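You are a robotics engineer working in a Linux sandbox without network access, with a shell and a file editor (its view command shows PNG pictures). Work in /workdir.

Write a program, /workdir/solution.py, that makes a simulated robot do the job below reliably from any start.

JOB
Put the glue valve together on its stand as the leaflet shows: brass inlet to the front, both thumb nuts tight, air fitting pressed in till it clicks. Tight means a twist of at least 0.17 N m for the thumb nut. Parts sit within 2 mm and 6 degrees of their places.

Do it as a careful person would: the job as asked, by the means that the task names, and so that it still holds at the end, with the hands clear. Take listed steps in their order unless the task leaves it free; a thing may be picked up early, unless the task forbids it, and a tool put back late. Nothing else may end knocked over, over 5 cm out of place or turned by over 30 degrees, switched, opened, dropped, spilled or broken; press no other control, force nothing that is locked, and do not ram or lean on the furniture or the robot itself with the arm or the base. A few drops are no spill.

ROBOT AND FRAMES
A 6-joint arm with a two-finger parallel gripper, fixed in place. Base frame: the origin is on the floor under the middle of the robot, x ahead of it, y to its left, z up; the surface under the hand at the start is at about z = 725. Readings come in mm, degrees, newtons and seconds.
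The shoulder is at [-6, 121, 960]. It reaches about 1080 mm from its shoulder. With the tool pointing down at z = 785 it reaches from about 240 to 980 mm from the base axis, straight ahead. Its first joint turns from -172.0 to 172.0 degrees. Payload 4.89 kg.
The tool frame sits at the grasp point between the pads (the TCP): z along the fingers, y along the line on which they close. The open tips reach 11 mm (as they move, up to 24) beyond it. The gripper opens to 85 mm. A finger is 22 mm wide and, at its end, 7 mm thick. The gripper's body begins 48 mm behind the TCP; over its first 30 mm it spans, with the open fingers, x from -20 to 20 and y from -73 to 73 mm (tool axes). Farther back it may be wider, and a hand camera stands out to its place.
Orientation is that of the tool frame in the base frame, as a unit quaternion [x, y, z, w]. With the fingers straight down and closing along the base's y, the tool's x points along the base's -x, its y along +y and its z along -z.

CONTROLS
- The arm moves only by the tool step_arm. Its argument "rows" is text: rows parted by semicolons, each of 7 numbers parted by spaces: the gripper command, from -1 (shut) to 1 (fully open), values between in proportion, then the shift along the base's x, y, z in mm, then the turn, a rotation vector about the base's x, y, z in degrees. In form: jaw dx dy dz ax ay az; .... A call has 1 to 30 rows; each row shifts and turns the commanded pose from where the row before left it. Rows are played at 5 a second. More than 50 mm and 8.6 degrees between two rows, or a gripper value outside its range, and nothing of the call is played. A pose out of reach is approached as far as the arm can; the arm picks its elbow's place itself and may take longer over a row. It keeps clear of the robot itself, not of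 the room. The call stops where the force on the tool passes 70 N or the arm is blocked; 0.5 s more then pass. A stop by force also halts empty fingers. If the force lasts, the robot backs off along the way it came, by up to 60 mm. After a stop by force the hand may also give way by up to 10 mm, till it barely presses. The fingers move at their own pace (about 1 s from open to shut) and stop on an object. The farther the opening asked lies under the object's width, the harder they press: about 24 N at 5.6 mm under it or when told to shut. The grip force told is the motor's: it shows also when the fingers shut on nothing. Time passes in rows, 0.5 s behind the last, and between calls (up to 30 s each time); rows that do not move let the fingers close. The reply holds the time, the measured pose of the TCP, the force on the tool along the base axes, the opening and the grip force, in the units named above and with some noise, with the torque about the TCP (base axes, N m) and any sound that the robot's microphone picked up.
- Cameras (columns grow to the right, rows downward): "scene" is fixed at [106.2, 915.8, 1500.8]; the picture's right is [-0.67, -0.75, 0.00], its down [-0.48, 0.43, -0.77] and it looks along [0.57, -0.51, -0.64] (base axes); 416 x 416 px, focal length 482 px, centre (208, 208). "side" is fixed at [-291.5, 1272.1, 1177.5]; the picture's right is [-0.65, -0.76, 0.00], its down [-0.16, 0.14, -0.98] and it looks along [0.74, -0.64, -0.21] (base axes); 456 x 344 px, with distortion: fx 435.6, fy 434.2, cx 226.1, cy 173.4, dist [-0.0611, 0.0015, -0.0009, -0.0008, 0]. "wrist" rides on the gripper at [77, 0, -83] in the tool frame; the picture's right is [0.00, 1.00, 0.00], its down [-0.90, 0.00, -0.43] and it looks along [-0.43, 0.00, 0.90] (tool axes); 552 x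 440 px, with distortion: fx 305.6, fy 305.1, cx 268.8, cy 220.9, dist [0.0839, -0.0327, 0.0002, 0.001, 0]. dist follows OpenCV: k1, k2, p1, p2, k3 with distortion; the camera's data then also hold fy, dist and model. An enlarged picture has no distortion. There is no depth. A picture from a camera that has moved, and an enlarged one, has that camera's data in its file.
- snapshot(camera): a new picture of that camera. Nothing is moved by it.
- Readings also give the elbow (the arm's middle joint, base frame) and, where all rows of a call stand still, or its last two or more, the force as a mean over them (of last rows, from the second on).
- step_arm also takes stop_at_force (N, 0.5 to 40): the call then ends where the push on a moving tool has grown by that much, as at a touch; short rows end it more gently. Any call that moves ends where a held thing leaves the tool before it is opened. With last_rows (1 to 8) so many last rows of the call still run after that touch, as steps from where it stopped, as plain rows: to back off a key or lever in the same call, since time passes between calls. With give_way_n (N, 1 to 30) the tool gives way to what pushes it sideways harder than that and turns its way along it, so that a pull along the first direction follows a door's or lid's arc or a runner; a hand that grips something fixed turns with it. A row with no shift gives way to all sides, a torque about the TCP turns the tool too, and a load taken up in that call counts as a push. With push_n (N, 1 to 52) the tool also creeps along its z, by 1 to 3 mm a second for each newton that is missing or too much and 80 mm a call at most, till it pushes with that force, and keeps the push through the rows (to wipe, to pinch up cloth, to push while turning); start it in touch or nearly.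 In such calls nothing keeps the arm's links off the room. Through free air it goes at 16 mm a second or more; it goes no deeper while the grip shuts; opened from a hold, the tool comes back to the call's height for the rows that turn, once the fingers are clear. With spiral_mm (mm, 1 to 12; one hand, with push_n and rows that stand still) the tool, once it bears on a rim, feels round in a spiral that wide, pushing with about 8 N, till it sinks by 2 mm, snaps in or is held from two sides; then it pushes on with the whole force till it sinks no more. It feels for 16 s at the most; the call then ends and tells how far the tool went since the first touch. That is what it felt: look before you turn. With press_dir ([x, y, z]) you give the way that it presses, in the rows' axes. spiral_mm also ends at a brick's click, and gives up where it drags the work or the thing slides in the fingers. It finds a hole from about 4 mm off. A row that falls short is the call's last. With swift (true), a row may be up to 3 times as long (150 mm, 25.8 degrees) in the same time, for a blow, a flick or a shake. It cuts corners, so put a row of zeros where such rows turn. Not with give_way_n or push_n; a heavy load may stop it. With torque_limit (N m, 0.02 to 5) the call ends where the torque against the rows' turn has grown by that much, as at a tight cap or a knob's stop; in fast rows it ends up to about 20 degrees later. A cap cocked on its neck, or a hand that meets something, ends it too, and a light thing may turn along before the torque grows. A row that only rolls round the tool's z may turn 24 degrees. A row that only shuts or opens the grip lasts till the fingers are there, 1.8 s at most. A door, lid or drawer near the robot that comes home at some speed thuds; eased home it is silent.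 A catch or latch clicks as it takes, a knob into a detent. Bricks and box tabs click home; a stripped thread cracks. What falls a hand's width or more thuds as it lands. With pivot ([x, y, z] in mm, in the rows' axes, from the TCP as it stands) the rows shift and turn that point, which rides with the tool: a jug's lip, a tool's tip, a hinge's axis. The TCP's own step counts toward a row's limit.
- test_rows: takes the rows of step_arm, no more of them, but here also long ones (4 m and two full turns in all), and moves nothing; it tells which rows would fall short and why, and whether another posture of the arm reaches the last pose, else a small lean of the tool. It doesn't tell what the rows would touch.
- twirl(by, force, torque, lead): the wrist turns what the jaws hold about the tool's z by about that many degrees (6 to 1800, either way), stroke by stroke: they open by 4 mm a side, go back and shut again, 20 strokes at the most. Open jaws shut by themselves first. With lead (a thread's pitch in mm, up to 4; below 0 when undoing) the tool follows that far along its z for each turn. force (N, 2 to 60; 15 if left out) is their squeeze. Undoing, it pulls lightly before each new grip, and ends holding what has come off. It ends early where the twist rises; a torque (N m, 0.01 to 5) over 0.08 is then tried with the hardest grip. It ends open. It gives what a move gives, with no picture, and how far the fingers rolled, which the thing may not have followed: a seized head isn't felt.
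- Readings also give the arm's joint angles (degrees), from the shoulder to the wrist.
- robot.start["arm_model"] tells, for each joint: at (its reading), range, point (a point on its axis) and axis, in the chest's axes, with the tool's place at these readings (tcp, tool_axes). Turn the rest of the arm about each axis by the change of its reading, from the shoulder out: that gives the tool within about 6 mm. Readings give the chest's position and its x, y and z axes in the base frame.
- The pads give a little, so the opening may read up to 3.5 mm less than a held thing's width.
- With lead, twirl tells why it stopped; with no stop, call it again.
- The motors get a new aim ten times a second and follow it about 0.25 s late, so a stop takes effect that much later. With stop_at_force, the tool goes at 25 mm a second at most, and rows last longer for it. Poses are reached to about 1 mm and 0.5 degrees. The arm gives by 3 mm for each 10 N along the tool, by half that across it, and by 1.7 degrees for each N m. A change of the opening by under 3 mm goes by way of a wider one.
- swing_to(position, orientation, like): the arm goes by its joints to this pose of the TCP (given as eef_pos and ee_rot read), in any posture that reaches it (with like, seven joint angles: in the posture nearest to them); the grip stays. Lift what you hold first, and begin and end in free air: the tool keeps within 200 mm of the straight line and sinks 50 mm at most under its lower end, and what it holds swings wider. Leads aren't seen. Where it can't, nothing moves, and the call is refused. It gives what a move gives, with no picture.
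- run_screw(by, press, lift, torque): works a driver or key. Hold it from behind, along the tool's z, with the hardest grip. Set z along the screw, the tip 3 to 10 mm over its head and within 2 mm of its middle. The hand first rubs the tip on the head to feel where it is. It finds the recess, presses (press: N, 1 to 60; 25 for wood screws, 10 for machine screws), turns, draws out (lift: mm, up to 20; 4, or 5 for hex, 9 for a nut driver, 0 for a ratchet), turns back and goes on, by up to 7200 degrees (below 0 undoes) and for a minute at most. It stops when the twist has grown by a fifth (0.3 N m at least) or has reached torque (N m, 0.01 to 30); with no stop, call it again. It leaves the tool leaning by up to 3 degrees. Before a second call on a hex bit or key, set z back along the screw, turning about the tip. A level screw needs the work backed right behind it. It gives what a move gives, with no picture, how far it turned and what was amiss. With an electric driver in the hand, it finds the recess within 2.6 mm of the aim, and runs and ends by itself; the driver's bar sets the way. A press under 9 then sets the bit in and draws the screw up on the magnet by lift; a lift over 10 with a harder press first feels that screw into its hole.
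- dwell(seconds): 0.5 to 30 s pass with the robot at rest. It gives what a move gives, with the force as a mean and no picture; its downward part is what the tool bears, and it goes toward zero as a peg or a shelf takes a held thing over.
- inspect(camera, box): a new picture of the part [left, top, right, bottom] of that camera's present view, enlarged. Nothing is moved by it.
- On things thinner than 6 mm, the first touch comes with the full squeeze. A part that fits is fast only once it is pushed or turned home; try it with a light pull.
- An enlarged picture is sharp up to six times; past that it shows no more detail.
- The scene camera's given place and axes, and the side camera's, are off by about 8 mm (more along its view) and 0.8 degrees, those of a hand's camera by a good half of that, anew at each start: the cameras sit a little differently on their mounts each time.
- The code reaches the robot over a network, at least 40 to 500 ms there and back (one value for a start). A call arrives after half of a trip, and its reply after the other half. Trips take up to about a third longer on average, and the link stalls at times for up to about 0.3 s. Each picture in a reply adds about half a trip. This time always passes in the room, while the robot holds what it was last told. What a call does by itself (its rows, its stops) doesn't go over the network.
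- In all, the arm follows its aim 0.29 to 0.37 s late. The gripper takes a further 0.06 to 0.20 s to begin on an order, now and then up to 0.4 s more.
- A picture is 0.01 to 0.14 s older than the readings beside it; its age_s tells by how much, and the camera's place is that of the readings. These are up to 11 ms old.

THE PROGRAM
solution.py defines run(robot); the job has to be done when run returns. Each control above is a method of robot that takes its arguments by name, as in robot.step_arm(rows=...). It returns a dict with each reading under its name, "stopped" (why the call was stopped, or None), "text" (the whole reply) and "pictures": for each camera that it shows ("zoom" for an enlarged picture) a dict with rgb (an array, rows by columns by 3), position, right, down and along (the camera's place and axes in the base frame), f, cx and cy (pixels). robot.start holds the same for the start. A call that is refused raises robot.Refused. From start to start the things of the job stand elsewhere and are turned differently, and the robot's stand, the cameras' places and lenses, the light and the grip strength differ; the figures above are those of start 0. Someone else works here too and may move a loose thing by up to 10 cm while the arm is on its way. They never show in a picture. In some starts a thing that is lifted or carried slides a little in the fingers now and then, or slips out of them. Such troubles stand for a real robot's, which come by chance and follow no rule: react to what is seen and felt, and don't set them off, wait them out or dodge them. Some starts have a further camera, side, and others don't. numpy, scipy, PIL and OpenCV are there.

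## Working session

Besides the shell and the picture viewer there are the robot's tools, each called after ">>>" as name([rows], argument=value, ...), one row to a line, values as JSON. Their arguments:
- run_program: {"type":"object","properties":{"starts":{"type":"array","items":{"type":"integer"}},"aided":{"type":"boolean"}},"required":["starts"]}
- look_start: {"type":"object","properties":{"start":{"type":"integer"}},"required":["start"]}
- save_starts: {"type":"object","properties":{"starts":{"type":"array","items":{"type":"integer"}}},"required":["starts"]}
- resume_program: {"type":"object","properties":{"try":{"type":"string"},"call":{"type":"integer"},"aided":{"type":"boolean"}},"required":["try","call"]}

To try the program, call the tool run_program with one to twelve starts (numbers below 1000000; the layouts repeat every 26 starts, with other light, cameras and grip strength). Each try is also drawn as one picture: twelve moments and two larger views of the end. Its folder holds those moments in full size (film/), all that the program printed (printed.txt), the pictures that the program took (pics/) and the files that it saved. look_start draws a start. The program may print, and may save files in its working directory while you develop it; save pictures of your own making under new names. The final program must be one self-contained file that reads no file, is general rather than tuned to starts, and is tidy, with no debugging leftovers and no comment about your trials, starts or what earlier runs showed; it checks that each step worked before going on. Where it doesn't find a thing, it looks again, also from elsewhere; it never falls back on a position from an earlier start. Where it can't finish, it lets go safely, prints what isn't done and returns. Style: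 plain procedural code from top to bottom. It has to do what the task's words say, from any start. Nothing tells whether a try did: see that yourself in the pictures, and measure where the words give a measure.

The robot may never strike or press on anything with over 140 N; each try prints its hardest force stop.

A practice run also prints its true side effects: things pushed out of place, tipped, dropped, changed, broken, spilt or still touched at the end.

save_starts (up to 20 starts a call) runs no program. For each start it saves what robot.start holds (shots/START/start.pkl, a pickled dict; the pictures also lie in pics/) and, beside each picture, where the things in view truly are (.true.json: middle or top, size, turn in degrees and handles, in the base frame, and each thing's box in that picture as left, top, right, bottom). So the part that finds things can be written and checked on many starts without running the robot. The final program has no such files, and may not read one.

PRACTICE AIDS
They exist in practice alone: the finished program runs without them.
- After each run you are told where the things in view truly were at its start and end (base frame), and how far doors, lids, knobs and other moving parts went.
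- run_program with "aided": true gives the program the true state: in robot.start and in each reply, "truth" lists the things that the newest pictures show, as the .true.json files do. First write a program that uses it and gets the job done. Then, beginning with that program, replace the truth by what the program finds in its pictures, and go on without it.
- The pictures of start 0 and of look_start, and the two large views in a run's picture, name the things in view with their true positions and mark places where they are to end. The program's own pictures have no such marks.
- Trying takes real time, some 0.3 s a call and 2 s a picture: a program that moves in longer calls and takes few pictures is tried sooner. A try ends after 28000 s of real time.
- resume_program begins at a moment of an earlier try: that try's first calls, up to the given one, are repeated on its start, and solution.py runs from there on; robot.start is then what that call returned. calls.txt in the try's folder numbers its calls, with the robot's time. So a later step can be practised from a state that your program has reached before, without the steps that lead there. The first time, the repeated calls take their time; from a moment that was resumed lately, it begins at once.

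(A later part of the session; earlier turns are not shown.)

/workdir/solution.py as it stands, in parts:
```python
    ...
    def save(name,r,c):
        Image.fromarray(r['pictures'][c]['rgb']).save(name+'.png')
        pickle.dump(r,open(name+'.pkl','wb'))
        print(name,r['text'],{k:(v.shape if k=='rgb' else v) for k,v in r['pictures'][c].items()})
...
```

>>> run_program(starts=[0], aided=true)

```text
start 0: the program ran to its end; ended at 6 s after 12 calls; force stops 0; side effects: none; picture: runs/003_start0/film.png
truly, at the start (base frame, mm): seat plate middle [651.0, 517.0, 730.0], turned 46.0 degrees; glue chamber middle [816.0, 680.0, 735.0], turned 109.0 degrees; gland plate middle [744.0, 506.0, 730.0], turned 89.0 degrees; air cylinder middle [543.0, 177.0, 736.0], turned -99.0 degrees; cylinder cover middle [550.0, 462.0, 730.0], turned 153.0 degrees; piston needle middle [775.0, 354.0, 734.0], turned -109.0 degrees; thumb nut middle [638.0, 665.0, 733.0], turned -37.0 degrees; thumb nut middle [475.0, 475.0, 733.0], turned -33.0 degrees; air fitting middle [710.0, 250.0, 774.0], turned 0.0 degrees
truly, at the end (base frame, mm): seat plate middle [651.0, 517.0, 730.0], turned 46.0 degrees; glue chamber middle [816.0, 680.0, 735.0], turned 109.0 degrees; gland plate middle [744.0, 506.0, 730.0], turned 89.0 degrees; air cylinder middle [543.0, 177.0, 736.0], turned -99.0 degrees; cylinder cover middle [550.0, 462.0, 730.0], turned 153.0 degrees; piston needle middle [775.0, 354.0, 734.0], turned -109.0 degrees; thumb nut middle [638.0, 665.0, 733.0], turned -37.0 degrees; thumb nut middle [475.0, 475.0, 733.0], turned -33.0 degrees; air fitting middle [710.0, 250.0, 774.0], turned 0.0 degrees; leaflet middle [938.0, 393.0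, 858.0], turned -89.0 degrees
), 'right': array([ 1.e-03,  1.e+00, -1.e-04]), 'down': array([ 4.928e-01, -4.000e-04,  8.701e-01]), 'along': array([ 0.8701, -0.0009, -0.4928]), 'f': 854.2, 'cx': 491.4, 'cy': 86.2, 'age_s': 0.117, 'rgb': (443, 552, 3)}
leaf3 2.79 times; it has an f, cx and cy of its own {'position': array([487.3, 368.4, 974.6]), 'right': array([ 1.e-03,  1.e+00, -1.e-04]), 'down': array([ 4.928e-01, -4.000e-04,  8.701e-01]), 'along': array([ 0.8701, -0.0009, -0.4928]), 'f': 853.8, 'cx': 54.8, 'cy': 86.4, 'age_s': 0.099, 'rgb': (443, 552, 3)}
t: 5.4
eef_pos: [658.1, 329.4, 860.6]
ee_rot: [0.0, 1.0, -0.001, 0.001]
contact_force: [1.0, 0.2, -0.2]
ft_torque: [0.02, -0.01, -0.04]
finger_gap: 84.9
gripper_force: 0.1
joint angles: [17.6, 34.1, 0.0, 88.3, 122.5, 90.1, 17.6]
elbow: [283.3, 77.1, 1316.2]
joints allow a turn about the tool's z of: [150.0, -190.0]
chest position: [0.2, -0.2, 959.9]
chest axes: [[1.0, -0.0001, 0.0], [0.0001, 1.0, 0.0], [0.0, 0.0, 1.0]] [] ['stopped', 'text', 't', 'eef_pos', 'ee_rot', 'contact_force', 'ft_torque', 'finger_gap', 'gripper_force', 'joint angles', 'elbow', "joints allow a turn about the tool's z of", 'chest position', 'chest axes', 'truth', 'pictures']
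stand taken {'position': array([579.6, 328.4, 942.8]), 'right': array([ 4.0e-04,  1.0e+00, -2.2e-03]), 'down': array([9.021e-01, 6.000e-04, 4.316e-01]), 'along': array([ 0.4316, -0.0022, -0.9021]), 'f': 305.6, 'cx': 268.8, 'cy': 220.9, 'fy': 305.1, 'dist': array([ 0.0839, -0.0327,  0.0002,  0.001 ,  0.    ]), 'model': 'radial', 'age_s': 0.101, 'rgb': (440, 552, 3)}
stand_z 2.48 times; it has an f, cx and cy of its own {'position': array([579.7, 328.4, 942.8]), 'right': array([ 6.0e-04,  1.0e+00, -2.1e-03]), 'down': array([9.020e-01, 4.000e-04, 4.318e-01]), 'along': array([ 0.4318, -0.0021, -0.902 ]), 'f': 756.4, 'cx': 152.1, 'cy': 223.6, 'age_s': 0.127, 'rgb': (443, 552, 3)}
stand_side 5.29 times; it has an f, cx and cy of its own {'position': array([-291.5, 1272.1, 1177.5]), 'right': array([-0.6518, -0.7584,  0.    ]), 'down': array([-0.1592,  0.1368, -0.9777]), 'along': array([ 0.7415, -0.6373, -0.2099]), 'f': 2305.8, 'cx': 87.5, 'cy': -35.1, 'age_s': 0.122, 'rgb': (347, 456, 3)}
stand_scene 3.96 times; it has an f, cx and cy of its own {'position': array([ 106.2,  915.8, 1500.8]), 'right': array([-0.6651, -0.7468,  0.    ]), 'down': array([-0.4799,  0.4274, -0.7662]), 'along': array([ 0.5722, -0.5096, -0.6426]), 'f': 1910.2, 'cx': 91.1, 'cy': 110.9, 'age_s': 0.112, 'rgb': (416, 416, 3)}
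```

```bash
cd /workdir; ls runs runs/003_start0 runs/003_start0/*/; head -c 2500 runs/003_start0/printed.txt; cat runs/003_start0/calls.txt | cut -c1-200; cat > mont.py <<'E'
import sys
from PIL import Image
out,cols,scale=sys.argv[1],int(sys.argv[2]),float(sys.argv[3])
ims=[Image.open(f).convert('RGB') for f in sys.argv[4:]]
ims=[i.resize((int(i.width*scale),int(i.height*scale)),Image.LANCZOS) for i in ims]
W=max(i.width for i in ims);H=max(i.height for i in ims)
M=Image.new('RGB',(W*cols,H*((len(ims)+cols-1)//cols)))
for i,im in enumerate(ims): M.paste(im,(i%cols*W,i//cols*H))
M.save(out)
E
cd runs/003_start0; python3 ../../mont.py ../../pics/a.png 2 1.2 leaf0.png leaf1.png leaf2.png leaf3.png; python3 -c "
from PIL import Image
Image.open('../../pics/a.png').rotate(180).save('../../pics/a.png')"; python3 ../../mont.py ../../pics/b.png 3 1 leaf.png leaf_scene.png stand.png stand_z.png stand_side.png stand_scene.png
```

```text
runs:
003_start0

runs/003_start0:
calls.txt
film
film.png
leaf.pkl
leaf.png
leaf0.pkl
leaf0.png
leaf1.pkl
leaf1.png
leaf2.pkl
leaf2.png
leaf3.pkl
leaf3.png
leaf_scene.pkl
leaf_scene.png
pics
printed.txt
solution.py
stand.pkl
stand.png
stand_scene.pkl
stand_scene.png
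stand_side.pkl
stand_side.png
stand_z.pkl
stand_z.png

runs/003_start0/film/:
00_0s.png
01_0s.png
02_0s.png
03_5s.png
04_5s.png
05_5s.png
06_5s.png
07_5s.png
08_5s.png
09_6s.png
10_6s.png
11_6s.png

runs/003_start0/pics/:
000_scene.json
000_scene.png
000_side.json
000_side.png
000_wrist.json
000_wrist.png
001_zoom.json
001_zoom.png
003_wrist.json
003_wrist.png
004_zoom.json
004_zoom.png
005_zoom.json
005_zoom.png
006_zoom.json
006_zoom.png
007_zoom.json
007_zoom.png
010_wrist.json
010_wrist.png
011_zoom.json
011_zoom.png
012_zoom.json
012_zoom.png
013_zoom.json
013_zoom.png
[{'name': 'seat plate', 'centre': [651.0, 517.0, 730.0], 'size': [74.0, 34.0, 10.0], 'yaw': 46.0, 'tilt': 0, 'foot_top_z': [725.0, 735.0]}, {'name': 'glue chamber', 'centre': [816.0, 680.0, 735.0], 'size': [74.0, 52.0, 20.0], 'yaw': 109.0, 'tilt': 0, 'foot_top_z': [725.0, 745.0]}, {'name': 'gland plate', 'centre': [744.0, 506.0, 730.0], 'size': [74.0, 34.0, 10.0], 'yaw': 89.0, 'tilt': 0, 'foot_top_z': [725.0, 735.0]}, {'name': 'air cylinder', 'centre': [543.0, 177.0, 736.0], 'size': [74.0, 34.0, 22.0], 'yaw': -99.0, 'tilt': 0, 'foot_top_z': [725.0, 747.0]}, {'name': 'cylinder cover', 'centre': [550.0, 462.0, 730.0], 'size': [74.0, 34.0, 10.0], 'yaw': 153.0, 'tilt': 0, 'foot_top_z': [725.0, 735.0]}, {'name': 'piston needle', 'centre': [775.0, 354.0, 734.0], 'size': [19.0, 19.0, 53.0], 'yaw': -109.0, 'tilt': 90, 'foot_top_z': [725.0, 744.0]}, {'name': 'thumb nut', 'centre': [638.0, 665.0, 733.0], 'size': [25.0, 25.0, 16.0], 'yaw': -37.0, 'tilt': 0, 'foot_top_z': [725.0, 741.0]}, {'name': 'thumb nut', 'centre': [475.0, 475.0, 733.0], 'size': [25.0, 25.0, 16.0], 'yaw': -33.0, 'tilt': 0, 'foot_top_z': [725.0, 741.0]}, {'name': 'air fitting', 'centre': [710.0, 250.0, 774.0], 'size': [16.0, 16.0, 36.0], 'yaw':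 0.0, 'tilt': 0, 'foot_top_z': [756.0, 792.0]}]
leaf_scene 2.08 times; it has an f, cx and cy of its own {'position': array([ 106.2,  915.8, 1500.8]), 'right': array([-0.6651, -0.7468,  0.    ]), 'down': array([-0.4799,  0.4274, -0.7662]), 'along': array([ 0.5722, -0.5096, -0.6426]), 'f': 1002.8, 'cx': 349.4, 'cy': 307.8, 'age_s': 0.106, 'rgb': (416, 416, 3)}
t: 2.4
eef_pos: [599.3, 368.8, 951.2]
ee_rot: [0.002, 0.954, 0.0, 0.299]
contact_force: [0.1, 0.2, 0.1]
ft_torque: [0.0, 0.01, -0.01]
finger_gap: 84.9
gripper_force: 0.1
joint angles: [28.4, 20.6, 0.0, 110.9, 162.9, 105.7, 24.0]
elbow: [185.6, 75.6, 1356.7]
joints allow a turn about the tool's z of: [150.0, -200.0]
chest position: [0.2, -0.2, 959.9]
chest axes: [[1.0, 0.0, 0.0], [0.0, 1.0, 0.0], [0.0, 0.0, 1.0]] [] ['stopped', 'text', 't', 'eef_pos', 'ee_rot', 'contact_force', 'ft_torque', 'finger_gap', 'gripper_force', 'joint angles', 'elbow', "joints allow a turn about the tool's z of", 'chest position', 'chest axes', 'truth', 'pictures']
leaf taken {'position': array([487.4, 368.4, 975. ]), 'right': array([ 0.0014,  1.    , -0.    ]), 'down': array([ 4.942e-01, -6.000e-04,  8.693e-01]), 'along': array([ 0.8693, -0.0013, -0.4942]), 'f': 305.6, 'cx': 268.8, 'cy': 220.9, 'fy': 305.1, 'dist': array([ 0.01 0.1 s inspect
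2 2.4 s step_arm
3 2.5 s snapshot
4 2.7 s inspect
5 3.0 s inspect
6 3.2 s inspect
7 3.5 s inspect
8 5.4 s step_arm
9 5.5 s snapshot
10 5.7 s inspect
11 6.0 s inspect
12 6.2 s inspect
```

View /workdir/pics/a.png

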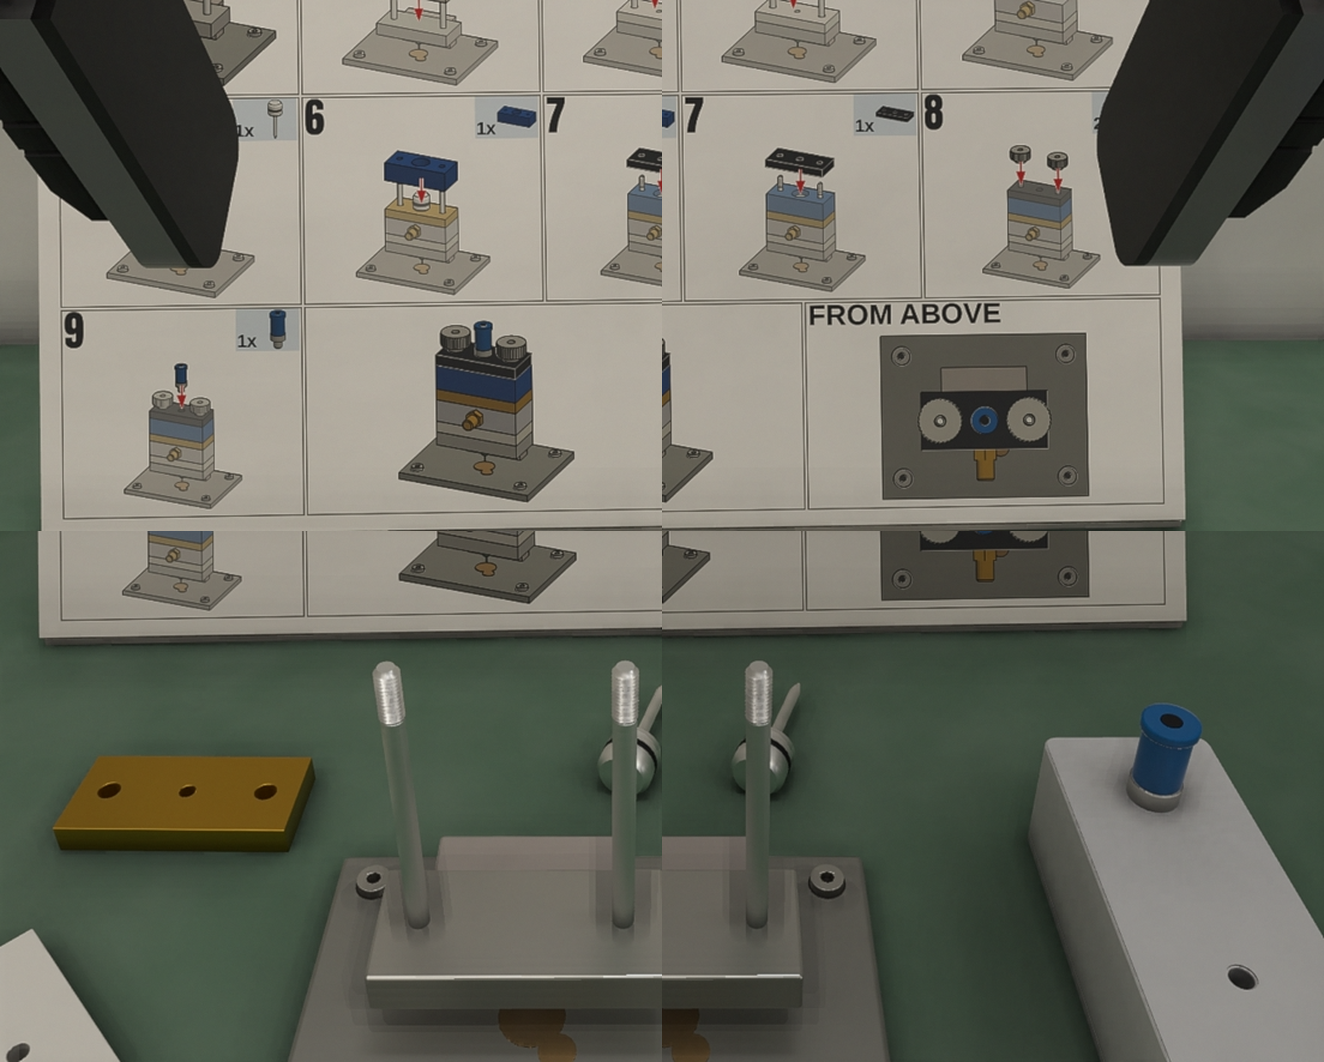

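View /workdir/pics/b.png

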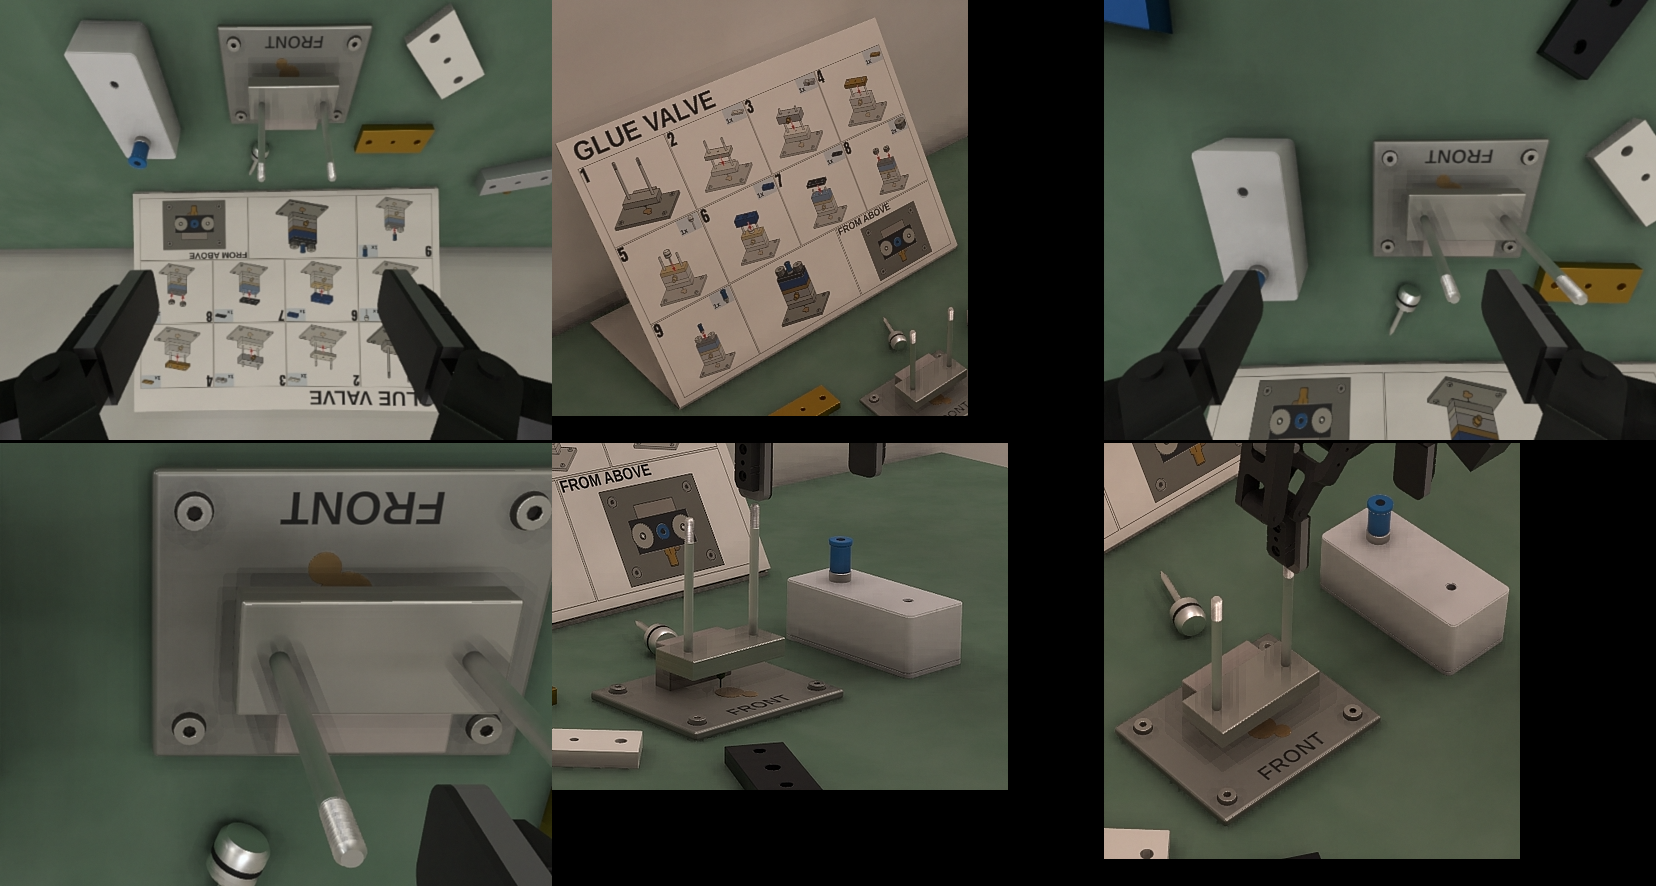

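View /workdir/runs/003_start0/film.png

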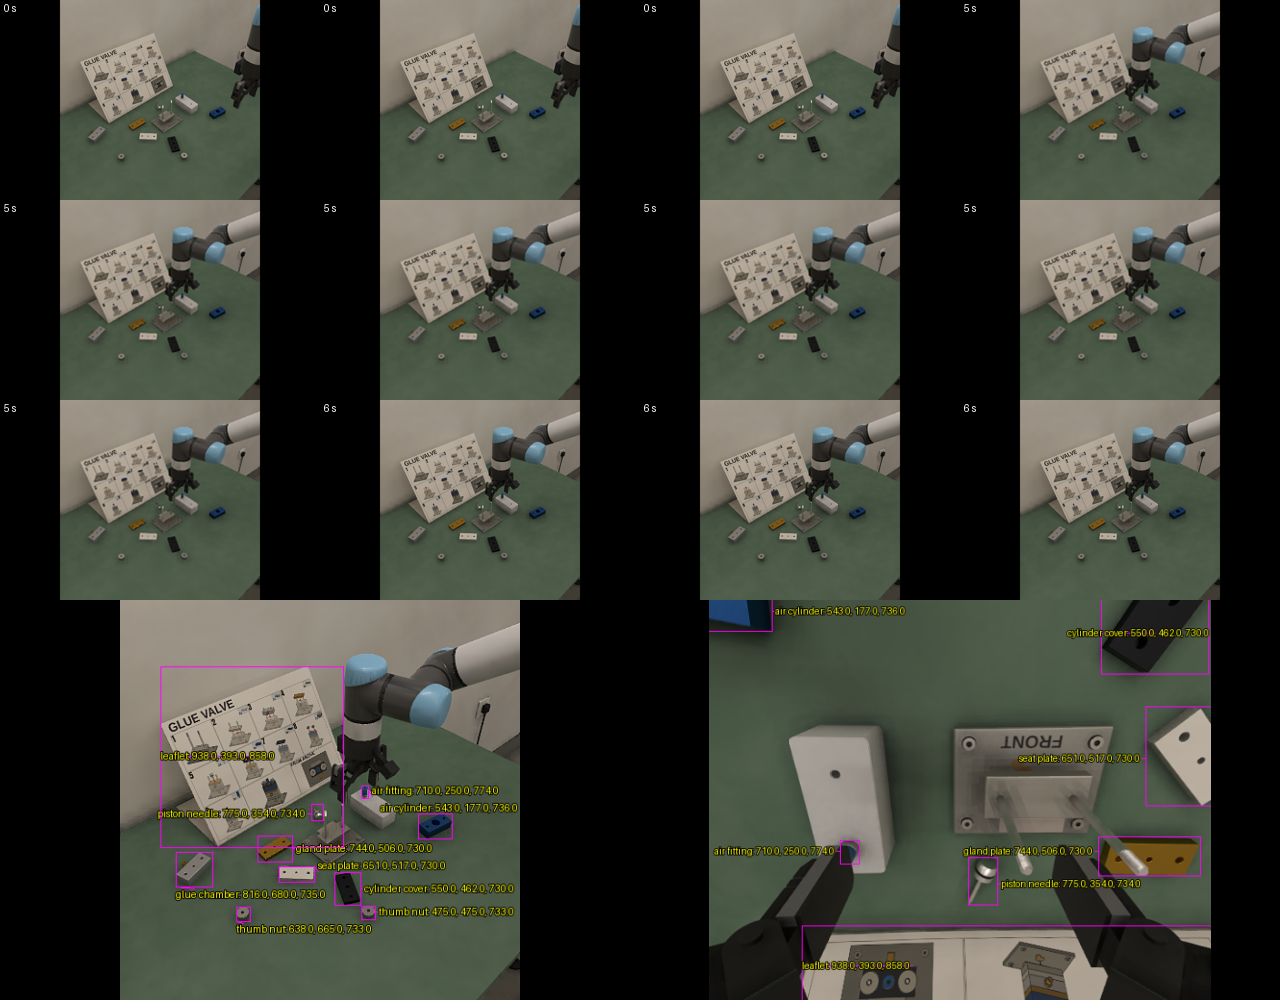

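View /workdir/pics/m_scene2.png

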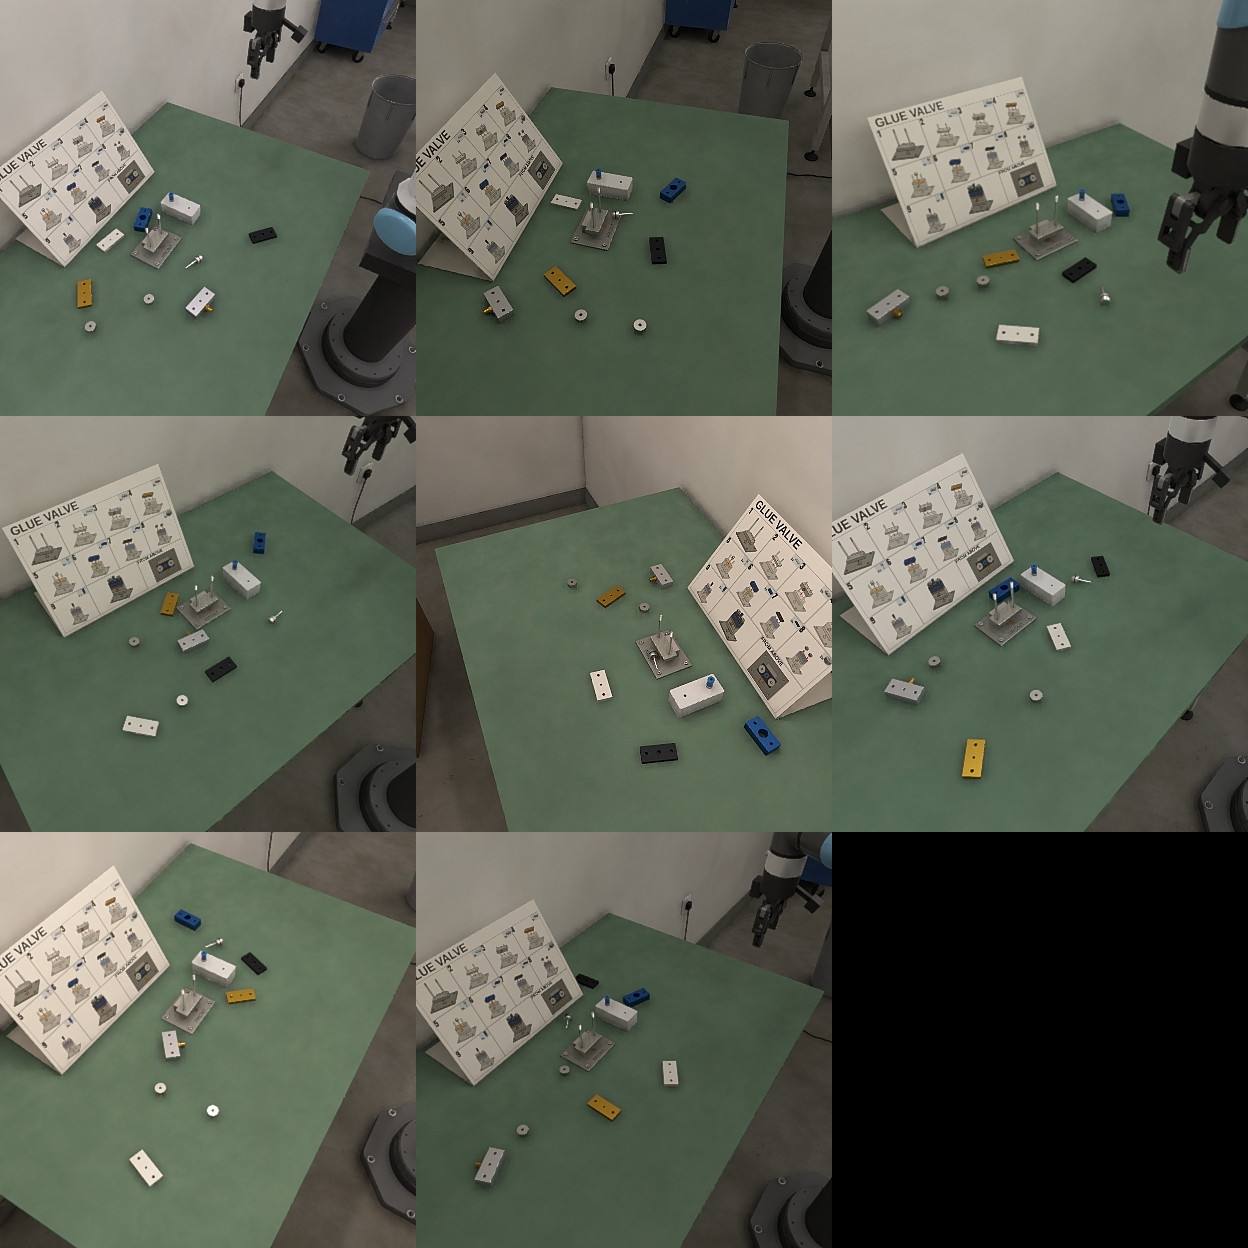

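```bash
cd /workdir; mkdir -p dev; cat > dev/base0.py <<'E'
import numpy as np, pickle
from scipy.spatial.transform import Rotation as Rot
from PIL import Image
D=Rot.from_quat([0,1,0,0])
def ori(yaw,tilt=0,roll=0):
    return Rot.from_euler('z',yaw,degrees=True)*Rot.from_euler('y',-tilt,degrees=True)*Rot.from_euler('x',roll,degrees=True)*D
S={}
def init(robot):
    S.update(robot=robot,p=np.array(robot.start['eef_pos']),R=Rot.from_quat(robot.start['ee_rot']),jaw=1,n=0)
def brief(r):
    return f"t{r['t']} {r['eef_pos']} {r['ee_rot']} F{r['contact_force']} T{r['ft_torque']} gap{r['finger_gap']} g{r['gripper_force']} {r['stopped']} "+' | '.join(l for l in r['text'].split('\n') if l.split(':')[0] not in ('t','eef_pos','ee_rot','contact_force','ft_torque','finger_gap','gripper_force','elbow','chest position','chest axes','joint angles',"joints allow a turn about the tool's z of"))
def go(p=None,R=None,gap=None,step=40,still=0,**kw):
    robot=S['robot']
    p=S['p'] if p is None else np.array(p,float)
    R=S['R'] if R is None else R
    if gap is not None: S['jaw']=gap/42.5-1
    d=p-S['p']; rv=np.degrees((R*S['R'].inv()).as_rotvec())
    n=int(max(np.linalg.norm(d)/step,np.linalg.norm(rv)/8))+1
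    rows=[' '.join(f'{v:.4f}' for v in [S['jaw'],*(d/n),*(rv/n)])]*n+[f"{S['jaw']:.4f} 0 0 0 0 0 0"]*still
    for i in range(0,len(rows),30):
        r=robot.step_arm(rows=';'.join(rows[i:i+30]),**kw)
        if r['stopped']: break
    S['p']=p;S['R']=R
    if r['stopped']: S['p']=np.array(r['eef_pos'])
    print('go',np.round(p,1),brief(r))
    return r
def save(name,r):
    c=list(r['pictures'])[0]
    Image.fromarray(r['pictures'][c]['rgb']).save(name+'.png')
    pickle.dump(r['pictures'][c],open(name+'.pkl','wb'))
def zoom_at(name,P,half):
    c=S['p']+S['R'].apply([77,0,-83])
    A=S['R'].apply([[0,1,0],[-.903,0,-.43],[-.43,0,.903]])
    q=A@(np.array(P)-c); u=268.8+305.6*q[0]/q[2]; v=220.9+305.6*q[1]/q[2]; h=305.6*half/q[2]
    box=[int(max(0,u-h*1.25)),int(max(0,v-h)),int(min(552,u+h*1.25)),int(min(440,v+h))]
    save(name,S['robot'].inspect(camera='wrist',box=box))
def view(P,dist,yaw,tilt=0,roll=0,off=0):
    R=ori(yaw,tilt,roll)
    a=np.radians(25.5-off)
    return go(np.array(P)-R.apply(np.array([77,0,-83])+dist*np.array([-np.sin(a),0,np.cos(a)])),R,still=2)
E
cat dev/base0.py > solution.py; cat >> solution.py <<'E'
def run(robot):
    init(robot)
    C=[690,370,780]
    view(C,260,0)
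    print(brief(robot.dwell(seconds=1)))
    go();go();go()
    go(S['p']+[0.3,0,0]);go(S['p']+[0.3,0,0]);go(S['p']+[0.3,0,0]);go(S['p']+[-0.3,0,0]);go(S['p']+[-0.3,0,0]);go(S['p']+[-0.3,0,0])
    r=robot.inspect(camera='wrist',box=[0,0,552,440]); print(r.keys(),r['text']); save('full',r)
    for i,(yaw,tilt) in enumerate([(0,0),(0,25),(0,-25),(60,0),(90,-10),(140,-20),(0,-10),(-60,0),(-90,-10),(-120,-20)]):
        view(C,260,yaw,tilt,off=8)
        zoom_at(f'st{i}',C,90)
    view(C,260,0,0)
    for t in robot.start['truth']:
        P=np.array(t['centre'])
        if t['name']=='glue chamber':
            go([600,500,950])
            view(P,200,40,20)
            zoom_at('chamber',P,45)
            go([600,500,950],ori(0))
            continue
        n=t['name'].replace(' ','_')+str(int(P[0]))
        view(P,280,0,-20); zoom_at(n+'_a',P,40)
        view(P,330,0,20); zoom_at(n+'_b',P,40)
    go([600,300,1000],ori(0,30))
    save('leaf_top',robot.inspect(camera='wrist',box=[160,260,400,440]))
    go([500,330,850],ori(0))
    for g in (85,34,0):
        go(gap=g,still=5)
        save(f'gap{g}',robot.snapshot(camera='wrist'))
E
```

```text
(no output)
```

>>> run_program(starts=[0], aided=true)

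```text
start 0: the program ran to its end; ended at 108 s after 78 calls; force stops 0; side effects: none; picture: runs/004_start0/film.png
truly, at the start (base frame, mm): seat plate middle [651.0, 517.0, 730.0], turned 46.0 degrees; glue chamber middle [816.0, 680.0, 735.0], turned 109.0 degrees; gland plate middle [744.0, 506.0, 730.0], turned 89.0 degrees; air cylinder middle [543.0, 177.0, 736.0], turned -99.0 degrees; cylinder cover middle [550.0, 462.0, 730.0], turned 153.0 degrees; piston needle middle [775.0, 354.0, 734.0], turned -109.0 degrees; thumb nut middle [638.0, 665.0, 733.0], turned -37.0 degrees; thumb nut middle [475.0, 475.0, 733.0], turned -33.0 degrees; air fitting middle [710.0, 250.0, 774.0], turned 0.0 degrees
truly, at the end (base frame, mm): seat plate middle [651.0, 517.0, 730.0], turned 46.0 degrees; glue chamber middle [816.0, 680.0, 735.0], turned 109.0 degrees; gland plate middle [744.0, 506.0, 730.0], turned 89.0 degrees; air cylinder middle [543.0, 177.0, 736.0], turned -99.0 degrees; cylinder cover middle [550.0, 462.0, 730.0], turned 153.0 degrees; piston needle middle [775.0, 354.0, 734.0], turned -109.0 degrees; thumb nut middle [638.0, 665.0, 733.0], turned -37.0 degrees; thumb nut middle [475.0, 475.0, 733.0], turned -33.0 degrees; air fitting middle [710.0, 250.0, 774.0], turned 0.0 degrees
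1, -0.141] F[0.3, 0.2, -0.5] T[0.02, 0.0, -0.01] gap84.9 g0.0 None mean force: [0.09, 0.73, 0.17]
go [415.4 462.  909.6] t73.2 [384.7, 460.5, 919.3] [0.0, 0.978, 0.001, 0.207] F[0.4, 0.9, -0.3] T[0.03, 0.0, -0.01] gap84.9 g0.0 None mean force: [-0.22, -0.15, 0.09]
go [792.1 354.  908.4] t76.6 [761.7, 352.8, 917.2] [-0.002, 0.99, 0.001, -0.14] F[-0.5, -1.0, 0.6] T[-0.03, 0.04, -0.02] gap84.9 g0.2 None mean force: [0.06, -0.46, 0.75]
go [640.4 354.  913.6] t79.2 [611.2, 352.4, 923.0] [-0.002, 0.979, 0.0, 0.206] F[0.4, 0.8, -1.1] T[0.0, 0.01, 0.0] gap84.9 g0.1 None mean force: [-0.47, -0.47, 0.75]
go [655.1 665.  907.4] t82.1 [625.3, 645.7, 918.7] [0.0, 0.993, 0.0, -0.119] F[-0.3, 0.1, 0.5] T[0.02, 0.01, 0.01] gap84.9 g0.0 None out of reach, approached as far as the arm can: row 8 (row 8: joint 3 at its end (1 is at the shoulder); short by 19.0 mm and 2.0 degrees)
go [503.4 665.  912.6] t84.9 [470.9, 646.2, 921.5] [0.0, 0.974, 0.0, 0.227] F[0.9, 0.1, 0.4] T[-0.01, -0.02, -0.02] gap84.9 g0.1 None mean force: [0.22, -0.44, 0.22]
go [492.1 475.  907.4] t87.5 [459.4, 454.7, 916.3] [-0.002, 0.993, 0.001, -0.118] F[0.1, -0.8, 0.1] T[0.0, 0.06, 0.01] gap84.9 g0.0 None mean force: [-0.65, -0.65, 0.07]
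go [340.4 475.  912.6] t90.1 [308.2, 455.9, 922.1] [-0.001, 0.974, 0.003, 0.227] F[0.6, 0.7, -0.5] T[0.01, 0.01, -0.01] gap84.9 g0.1 None mean force: [0.05, -0.16, 0.35]
go [727.1 250.  948.4] t93.9 [694.8, 230.3, 956.7] [0.0, 0.993, 0.001, -0.119] F[-0.2, -0.1, -0.3] T[0.01, -0.02, 0.0] gap84.9 g0.1 None mean force: [0.2, -0.45, 0.46]
go [575.4 250.  953.6] t96.5 [542.5, 229.7, 963.6] [-0.001, 0.974, -0.001, 0.228] F[0.7, 0.0, 0.5] T[-0.01, -0.03, -0.01] gap84.9 g0.2 None mean force: [-0.64, -0.2, 0.58]
go [ 600.  300. 1000.] t98.0 [566.7, 279.7, 1010.5] [-0.001, 0.951, 0.0, 0.311] F[0.4, 0.4, -0.1] T[0.03, -0.01, -0.02] gap84.9 g0.0 None 
go [500. 330. 850.] t100.0 [468.0, 309.5, 860.3] [-0.001, 0.998, 0.0, 0.056] F[-0.1, 0.5, -0.2] T[0.01, -0.01, -0.02] gap84.9 g0.0 None 
go [500. 330. 850.] t102.0 [468.2, 309.5, 860.4] [-0.001, 0.998, 0.001, 0.055] F[0.7, -0.1, 0.1] T[0.01, -0.01, 0.02] gap84.9 g0.1 None mean force: [0.18, -0.07, 0.07]
go [500. 330. 850.] t105.0 [468.1, 309.5, 860.4] [-0.001, 0.998, 0.001, 0.055] F[0.6, 1.2, 0.4] T[0.02, -0.03, 0.02] gap34.3 g0.0 None mean force: [0.08, -0.12, -0.2]
go [500. 330. 850.] t107.8 [468.1, 309.5, 860.4] [-0.001, 0.998, 0.001, 0.055] F[0.3, 0.2, -0.6] T[0.0, -0.02, -0.01] gap0.0 g19.2 None mean force: [-0.05, -0.12, 0.03]
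```

>>> save_starts(starts=[26,36,43,45,48,69,1017,500013])

```text
shots/26: start.pkl, pics/000_scene.true.json, pics/000_wrist.true.json, pics/000_side.true.json
shots/36: start.pkl, pics/000_scene.true.json, pics/000_wrist.true.json, pics/000_side.true.json
shots/43: start.pkl, pics/000_scene.true.json, pics/000_wrist.true.json, pics/000_side.true.json
shots/45: start.pkl, pics/000_scene.true.json, pics/000_wrist.true.json, pics/000_side.true.json
shots/48: start.pkl, pics/000_scene.true.json, pics/000_wrist.true.json, pics/000_side.true.json
shots/69: start.pkl, pics/000_scene.true.json, pics/000_wrist.true.json, pics/000_side.true.json
shots/1017: start.pkl, pics/000_scene.true.json, pics/000_wrist.true.json, pics/000_side.true.json
shots/500013: start.pkl, pics/000_scene.true.json, pics/000_wrist.true.json, pics/000_side.true.json
```

```bash
cd /workdir; cut -c1-260 runs/004_start0/printed.txt | head -36; python3 - <<'E'
import json,pickle
for s in [26, 36, 43, 45, 48, 69, 1017, 500013]:
    st=pickle.load(open(f'shots/{s}/start.pkl','rb'))
    w=st['pictures']['wrist']
    print(s,s%26,st['eef_pos'],w['f'],w['cx'],w['dist'],[(t['centre'],t['yaw'],t['tilt']) for t in json.load(open(f'shots/{s}/pics/000_scene.true.json'))['things'] if 'needle' in t['name'] or 'chamber' in t['name']])
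E
```

```text
go [655.1 370.  931.7] t2.7 [655.4, 368.8, 931.2] [0.0, 1.0, 0.0, 0.0] F[-0.1, 0.6, -0.8] T[0.0, 0.0, -0.01] gap84.9 g0.1 None mean force: [0.82, 0.35, 0.05]
t4.3 [655.3, 368.9, 931.3] [0.0, 1.0, 0.0, 0.0] F[-0.5, 0.8, 0.7] T[0.01, 0.02, 0.06] gap84.9 g0.1 None mean force: [0.11, -0.32, 0.06]
go [655.1 370.  931.7] t5.3 [655.3, 368.9, 931.3] [0.0, 1.0, 0.0, 0.0] F[0.5, -0.1, 1.0] T[-0.01, -0.04, 0.02] gap84.9 g0.1 None mean force: [0.07, -0.1, 0.14]
go [655.1 370.  931.7] t6.3 [655.3, 368.8, 931.3] [0.0, 1.0, 0.0, 0.0] F[-0.3, 1.4, 0.0] T[-0.02, -0.01, -0.01] gap84.9 g0.1 None mean force: [-0.15, 0.08, -0.06]
go [655.1 370.  931.7] t7.2 [655.3, 368.9, 931.3] [0.0, 1.0, 0.0, 0.0] F[-0.4, 0.6, -0.5] T[0.02, 0.03, 0.02] gap84.9 g0.0 None mean force: [-0.31, -0.14, -0.07]
go [655.4 370.  931.7] t8.2 [656.1, 369.6, 931.6] [0.0, 1.0, 0.0, 0.0] F[-1.0, 0.3, 0.1] T[-0.01, 0.01, -0.01] gap84.9 g0.0 None 
go [655.7 370.  931.7] t9.2 [656.1, 369.6, 931.6] [0.0, 1.0, 0.0, 0.0] F[-0.8, 0.3, -0.4] T[0.0, -0.01, -0.02] gap84.9 g0.0 None 
go [656.  370.  931.7] t10.2 [656.1, 369.6, 931.6] [0.0, 1.0, 0.0, 0.0] F[-0.4, 0.2, 0.1] T[-0.02, 0.0, 0.02] gap84.9 g0.0 None 
go [655.7 370.  931.7] t11.1 [655.3, 370.4, 931.5] [0.0, 1.0, 0.0, 0.0] F[0.0, 0.3, 0.0] T[-0.02, 0.0, 0.02] gap84.9 g0.1 None 
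go [655.4 370.  931.7] t12.1 [655.3, 370.4, 931.5] [0.0, 1.0, 0.0, 0.0] F[-0.3, 0.2, 0.3] T[0.01, -0.02, -0.03] gap84.9 g0.1 None 
go [655.1 370.  931.7] t13.1 [655.3, 370.4, 931.5] [0.0, 1.0, 0.0, 0.0] F[0.5, -0.4, 0.3] T[0.01, 0.01, -0.02] gap84.9 g0.0 None 
dict_keys(['stopped', 'text', '1.04 times; it has an f, cx and cy of its own', 'truth', 'pictures']) 1.04 times; it has an f, cx and cy of its own
go [688.8 370.  945. ] t14.7 [688.4, 370.4, 944.3] [0.0, 1.0, 0.0, -0.001] F[0.2, -0.4, 0.4] T[-0.02, 0.0, 0.01] gap84.9 g0.1 None mean force: [-0.05, 0.09, 0.22]
go [619.2 370.  929. ] t16.9 [620.1, 370.5, 928.3] [-0.001, 0.977, 0.0, 0.215] F[-0.1, 0.8, 0.4] T[0.01, 0.01, -0.01] gap84.9 g0.2 None mean force: [-0.3, -0.48, 0.25]
go [758.6 370.  930. ] t20.0 [758.8, 369.7, 930.5] [-0.001, 0.976, 0.001, -0.217] F[-0.6, 0.1, 0.2] T[-0.05, -0.03, 0.0] gap84.9 g0.0 None mean force: [-1.03, -0.08, 1.32]
go [689.4 369.  945. ] t23.2 [690.2, 369.3, 945.5] [-0.499, 0.866, -0.001, -0.001] F[-0.2, -0.1, 0.4] T[0.02, 0.03, 0.02] gap84.9 g0.0 None mean force: [0.21, -0.01, -0.14]
go [690.  397.5 942.7] t25.4 [690.3, 398.0, 942.3] [0.705, -0.704, 0.061, 0.062] F[0.3, -1.5, -0.7] T[0.02, 0.01, 0.02] gap84.9 g0.1 None mean force: [-0.05, -0.22, 0.3]
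go [647.6 405.6 935.4] t28.2 [646.8, 405.5, 935.3] [0.926, -0.337, 0.163, 0.058] F[0.5, -0.1, 0.5] T[0.02, 0.0, 0.01] gap84.9 g0.1 None mean force: [-0.07, 0.17, 0.07]
go [717.5 370.  942.7] t33.2 [717.3, 370.1, 942.8] [-0.001, 0.996, 0.001, -0.086] F[0.1, -0.7, 0.7] T[-0.03, 0.0, -0.03] gap84.9 g0.0 None mean force: [-0.09, 0.08, -0.09]
go [689.4 371.  945. ] t36.3 [689.0, 371.2, 944.5] [0.501, 0.866, 0.0, -0.002] F[-0.8, 0.1, -0.1] T[0.01, -0.02, 0.0] gap84.9 g0.0 None mean force: [0.17, 0.15, 0.01]
go [690.  342.5 942.7] t38.5 [690.2, 342.9, 942.5] [0.705, 0.704, 0.062, -0.063] F[-1.0, 0.4, -0.1] T[-0.01, 0.02, -0.05] gap84.9 g0.0 None mean force: [0.02, 0.09, 0.16]
go [662.3 322.1 935.4] t40.7 [660.7, 322.9, 935.1] [0.852, 0.493, 0.15, -0.088] F[0.1, -0.2, -0.4] T[0.0, -0.02, -0.03] gap84.9 g0.1 None mean force: [-0.31, 0.22, 0.29]
go [655.1 370.  931.7] t45.3 [654.5, 370.1, 931.7] [0.002, 1.0, -0.001, -0.001] F[-0.1, -0.1, -0.6] T[0.03, -0.01, 0.0] gap84.9 g0.1 None mean force: [0.14, -0.18, -0.01]
go [668.1 517.  904.4] t47.3 [669.0, 517.0, 904.2] [-0.001, 0.985, -0.002, -0.173] F[-0.5, -0.2, -0.6] T[-0.01, -0.01, -0.05] gap84.9 g0.2 None mean force: [-0.51, 0.46, 0.56]
go [516.4 517.  909.6] t49.9 [514.8, 517.5, 910.4] [-0.001, 0.985, -0.002, 0.175] F[0.4, 0.5, -0.1] T[-0.01, -0.01, 0.0] gap84.9 g0.0 None mean force: [-0.3, -0.25, 0.32]
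go [600. 500. 950.] t51.6 [598.6, 499.4, 950.9] [-0.001, 0.985, -0.002, 0.173] F[-0.7, 0.3, -0.9] T[0.02, -0.01, 0.01] gap84.9 g0.1 None 
go [783.9 653.1 823.5] t54.1 [783.3, 654.7, 824.8] [-0.335, 0.926, 0.058, 0.166] F[-0.7, -0.3, -0.2] T[0.0, 0.01, 0.0] gap84.9 g0.0 None mean force: [0.51, 0.88, 0.2]
go [600. 500. 950.] t56.7 [598.6, 501.1, 950.1] [0.001, 1.0, -0.002, 0.003] F[0.3, -0.4, -0.5] T[0.01, 0.0, 0.03] gap84.9 g0.0 None 
go [761.1 506.  904.4] t58.7 [731.2, 506.0, 913.1] [0.0, 0.99, -0.001, -0.141] F[0.5, -0.4, 0.4] T[-0.01, -0.01, -0.01] gap84.9 g0.1 None out of reach, approached as far as the arm can: row 5 (row 5: joint 3 at its end (1 is at the shoulder); short by 29.0 mm 
go [609.4 506.  909.6] t61.5 [579.2, 505.9, 919.0] [0.0, 0.979, 0.001, 0.204] F[0.7, -0.6, 0.6] T[0.01, 0.02, -0.02] gap84.9 g0.1 None mean force: [-0.17, -0.32, -0.13]
go [560.1 177.  910.4] t64.8 [529.3, 177.4, 919.4] [0.0, 0.99, -0.001, -0.143] F[1.6, 0.3, 0.5] T[-0.05, 0.02, -0.02] gap84.9 g0.1 None mean force: [-0.58, -0.75, 0.23]
go [408.4 177.  915.6] t67.4 [378.4, 174.7, 924.9] [0.0, 0.979, -0.001, 0.205] F[0.2, 0.5, -1.1] T[-0.03, 0.03, -0.01] gap84.9 g0.1 None mean force: [-0.75, -0.01, 0.11]
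go [567.1 462.  904.4] t70.6 [536.9, 461.9, 914.3] [0.0, 0.99, -0.001, -0.141] F[0.3, 0.2, -0.5] T[0.02, 0.0, -0.01] gap84.9 g0.0 None mean force: [0.09, 0.73, 0.17]
go [415.4 462.  909.6] t73.2 [384.7, 460.5, 919.3] [0.0, 0.978, 0.001, 0.207] F[0.4, 0.9, -0.3] T[0.03, 0.0, -0.01] gap84.9 g0.0 None mean force: [-0.22, -0.15, 0.09]
go [792.1 354.  908.4] t76.6 [761.7, 352.8, 917.2] [-0.002, 0.99, 0.001, -0.14] F[-0.5, -1.0, 0.6] T[-0.03, 0.04, -0.02] gap84.9 g0.2 None mean force: [0.06, -0.46, 0.75]
go [640.4 354.  913.6] t79.2 [611.2, 352.4, 923.0] [-0.002, 0.979, 0.0, 0.206] F[0.4, 0.8, -1.1] T[0.0, 0.01, 0.0] gap84.9 g0.1 None mean force: [-0.47, -0.47, 0.75]
26 0 [227.9, 431.5, 1123.3] 305.6 268.8 [ 0.0839 -0.0327  0.0002  0.001   0.    ] [([816.0, 680.0, 735.0], 109.0, 0), ([775.0, 354.0, 734.0], -109.0, 90)]
36 10 [472.4, 399.0, 1111.6] 305.6 268.8 [ 0.0839 -0.0327  0.0002  0.001   0.    ] [([921.0, 537.0, 735.0], 57.0, 0), ([793.0, 323.0, 734.0], -6.0, 72)]
43 17 [453.2, -128.7, 1098.3] 305.6 268.8 [ 0.0839 -0.0327  0.0002  0.001   0.    ] [([918.0, 376.0, 735.0], 137.0, 0), ([816.0, 468.0, 751.0], 158.0, 180)]
45 19 [554.3, -83.4, 1104.3] 305.6 268.8 [ 0.0839 -0.0327  0.0002  0.001   0.    ] [([857.0, 660.0, 735.0], 141.0, 0), ([671.0, 338.0, 740.0], 112.0, 90)]
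48 22 [557.2, -247.3, 1067.8] 305.6 268.8 [ 0.0839 -0.0327  0.0002  0.001   0.    ] [([924.0, 469.0, 735.0], -90.0, 0), ([790.0, 223.0, 740.0], 167.0, 90)]
69 17 [423.3, -96.0, 1080.3] 305.6 268.8 [ 0.0839 -0.0327  0.0002  0.001   0.    ] [([918.0, 376.0, 735.0], 137.0, 0), ([816.0, 468.0, 751.0], 158.0, 180)]
1017 3 [336.4, 464.4, 1059.6] 305.6 268.8 [ 0.0839 -0.0327  0.0002  0.001   0.    ] [([725.0, 584.0, 735.0], 132.0, 0), ([638.0, 214.0, 734.0], 128.0, 90)]
500013 7 [554.1, -84.3, 1122.8] 305.6 268.8 [ 0.0839 -0.0327  0.0002  0.001   0.    ] [([799.0, 751.0, 735.0], 173.0, 0), ([821.0, 496.0, 734.0], 166.0, 90)]
```

```bash
cd /workdir/runs/004_start0; python3 ../../mont.py ../../pics/a.png 4 0.75 st?.png full.png leaf_top.png; ls *.png;  python3 ../../mont.py ../../pics/b.png 5 0.6 *_a.png *_b.png chamber.png gap*.png
```

```text
air_cylinder543_a.png
air_cylinder543_b.png
air_fitting710_a.png
air_fitting710_b.png
chamber.png
cylinder_cover550_a.png
cylinder_cover550_b.png
film.png
full.png
gap0.png
gap34.png
gap85.png
gland_plate744_a.png
gland_plate744_b.png
leaf_top.png
piston_needle775_a.png
piston_needle775_b.png
seat_plate651_a.png
seat_plate651_b.png
st0.png
st1.png
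st2.png
st3.png
st4.png
st5.png
st6.png
st7.png
st8.png
st9.png
thumb_nut475_a.png
thumb_nut475_b.png
thumb_nut638_a.png
thumb_nut638_b.png
```

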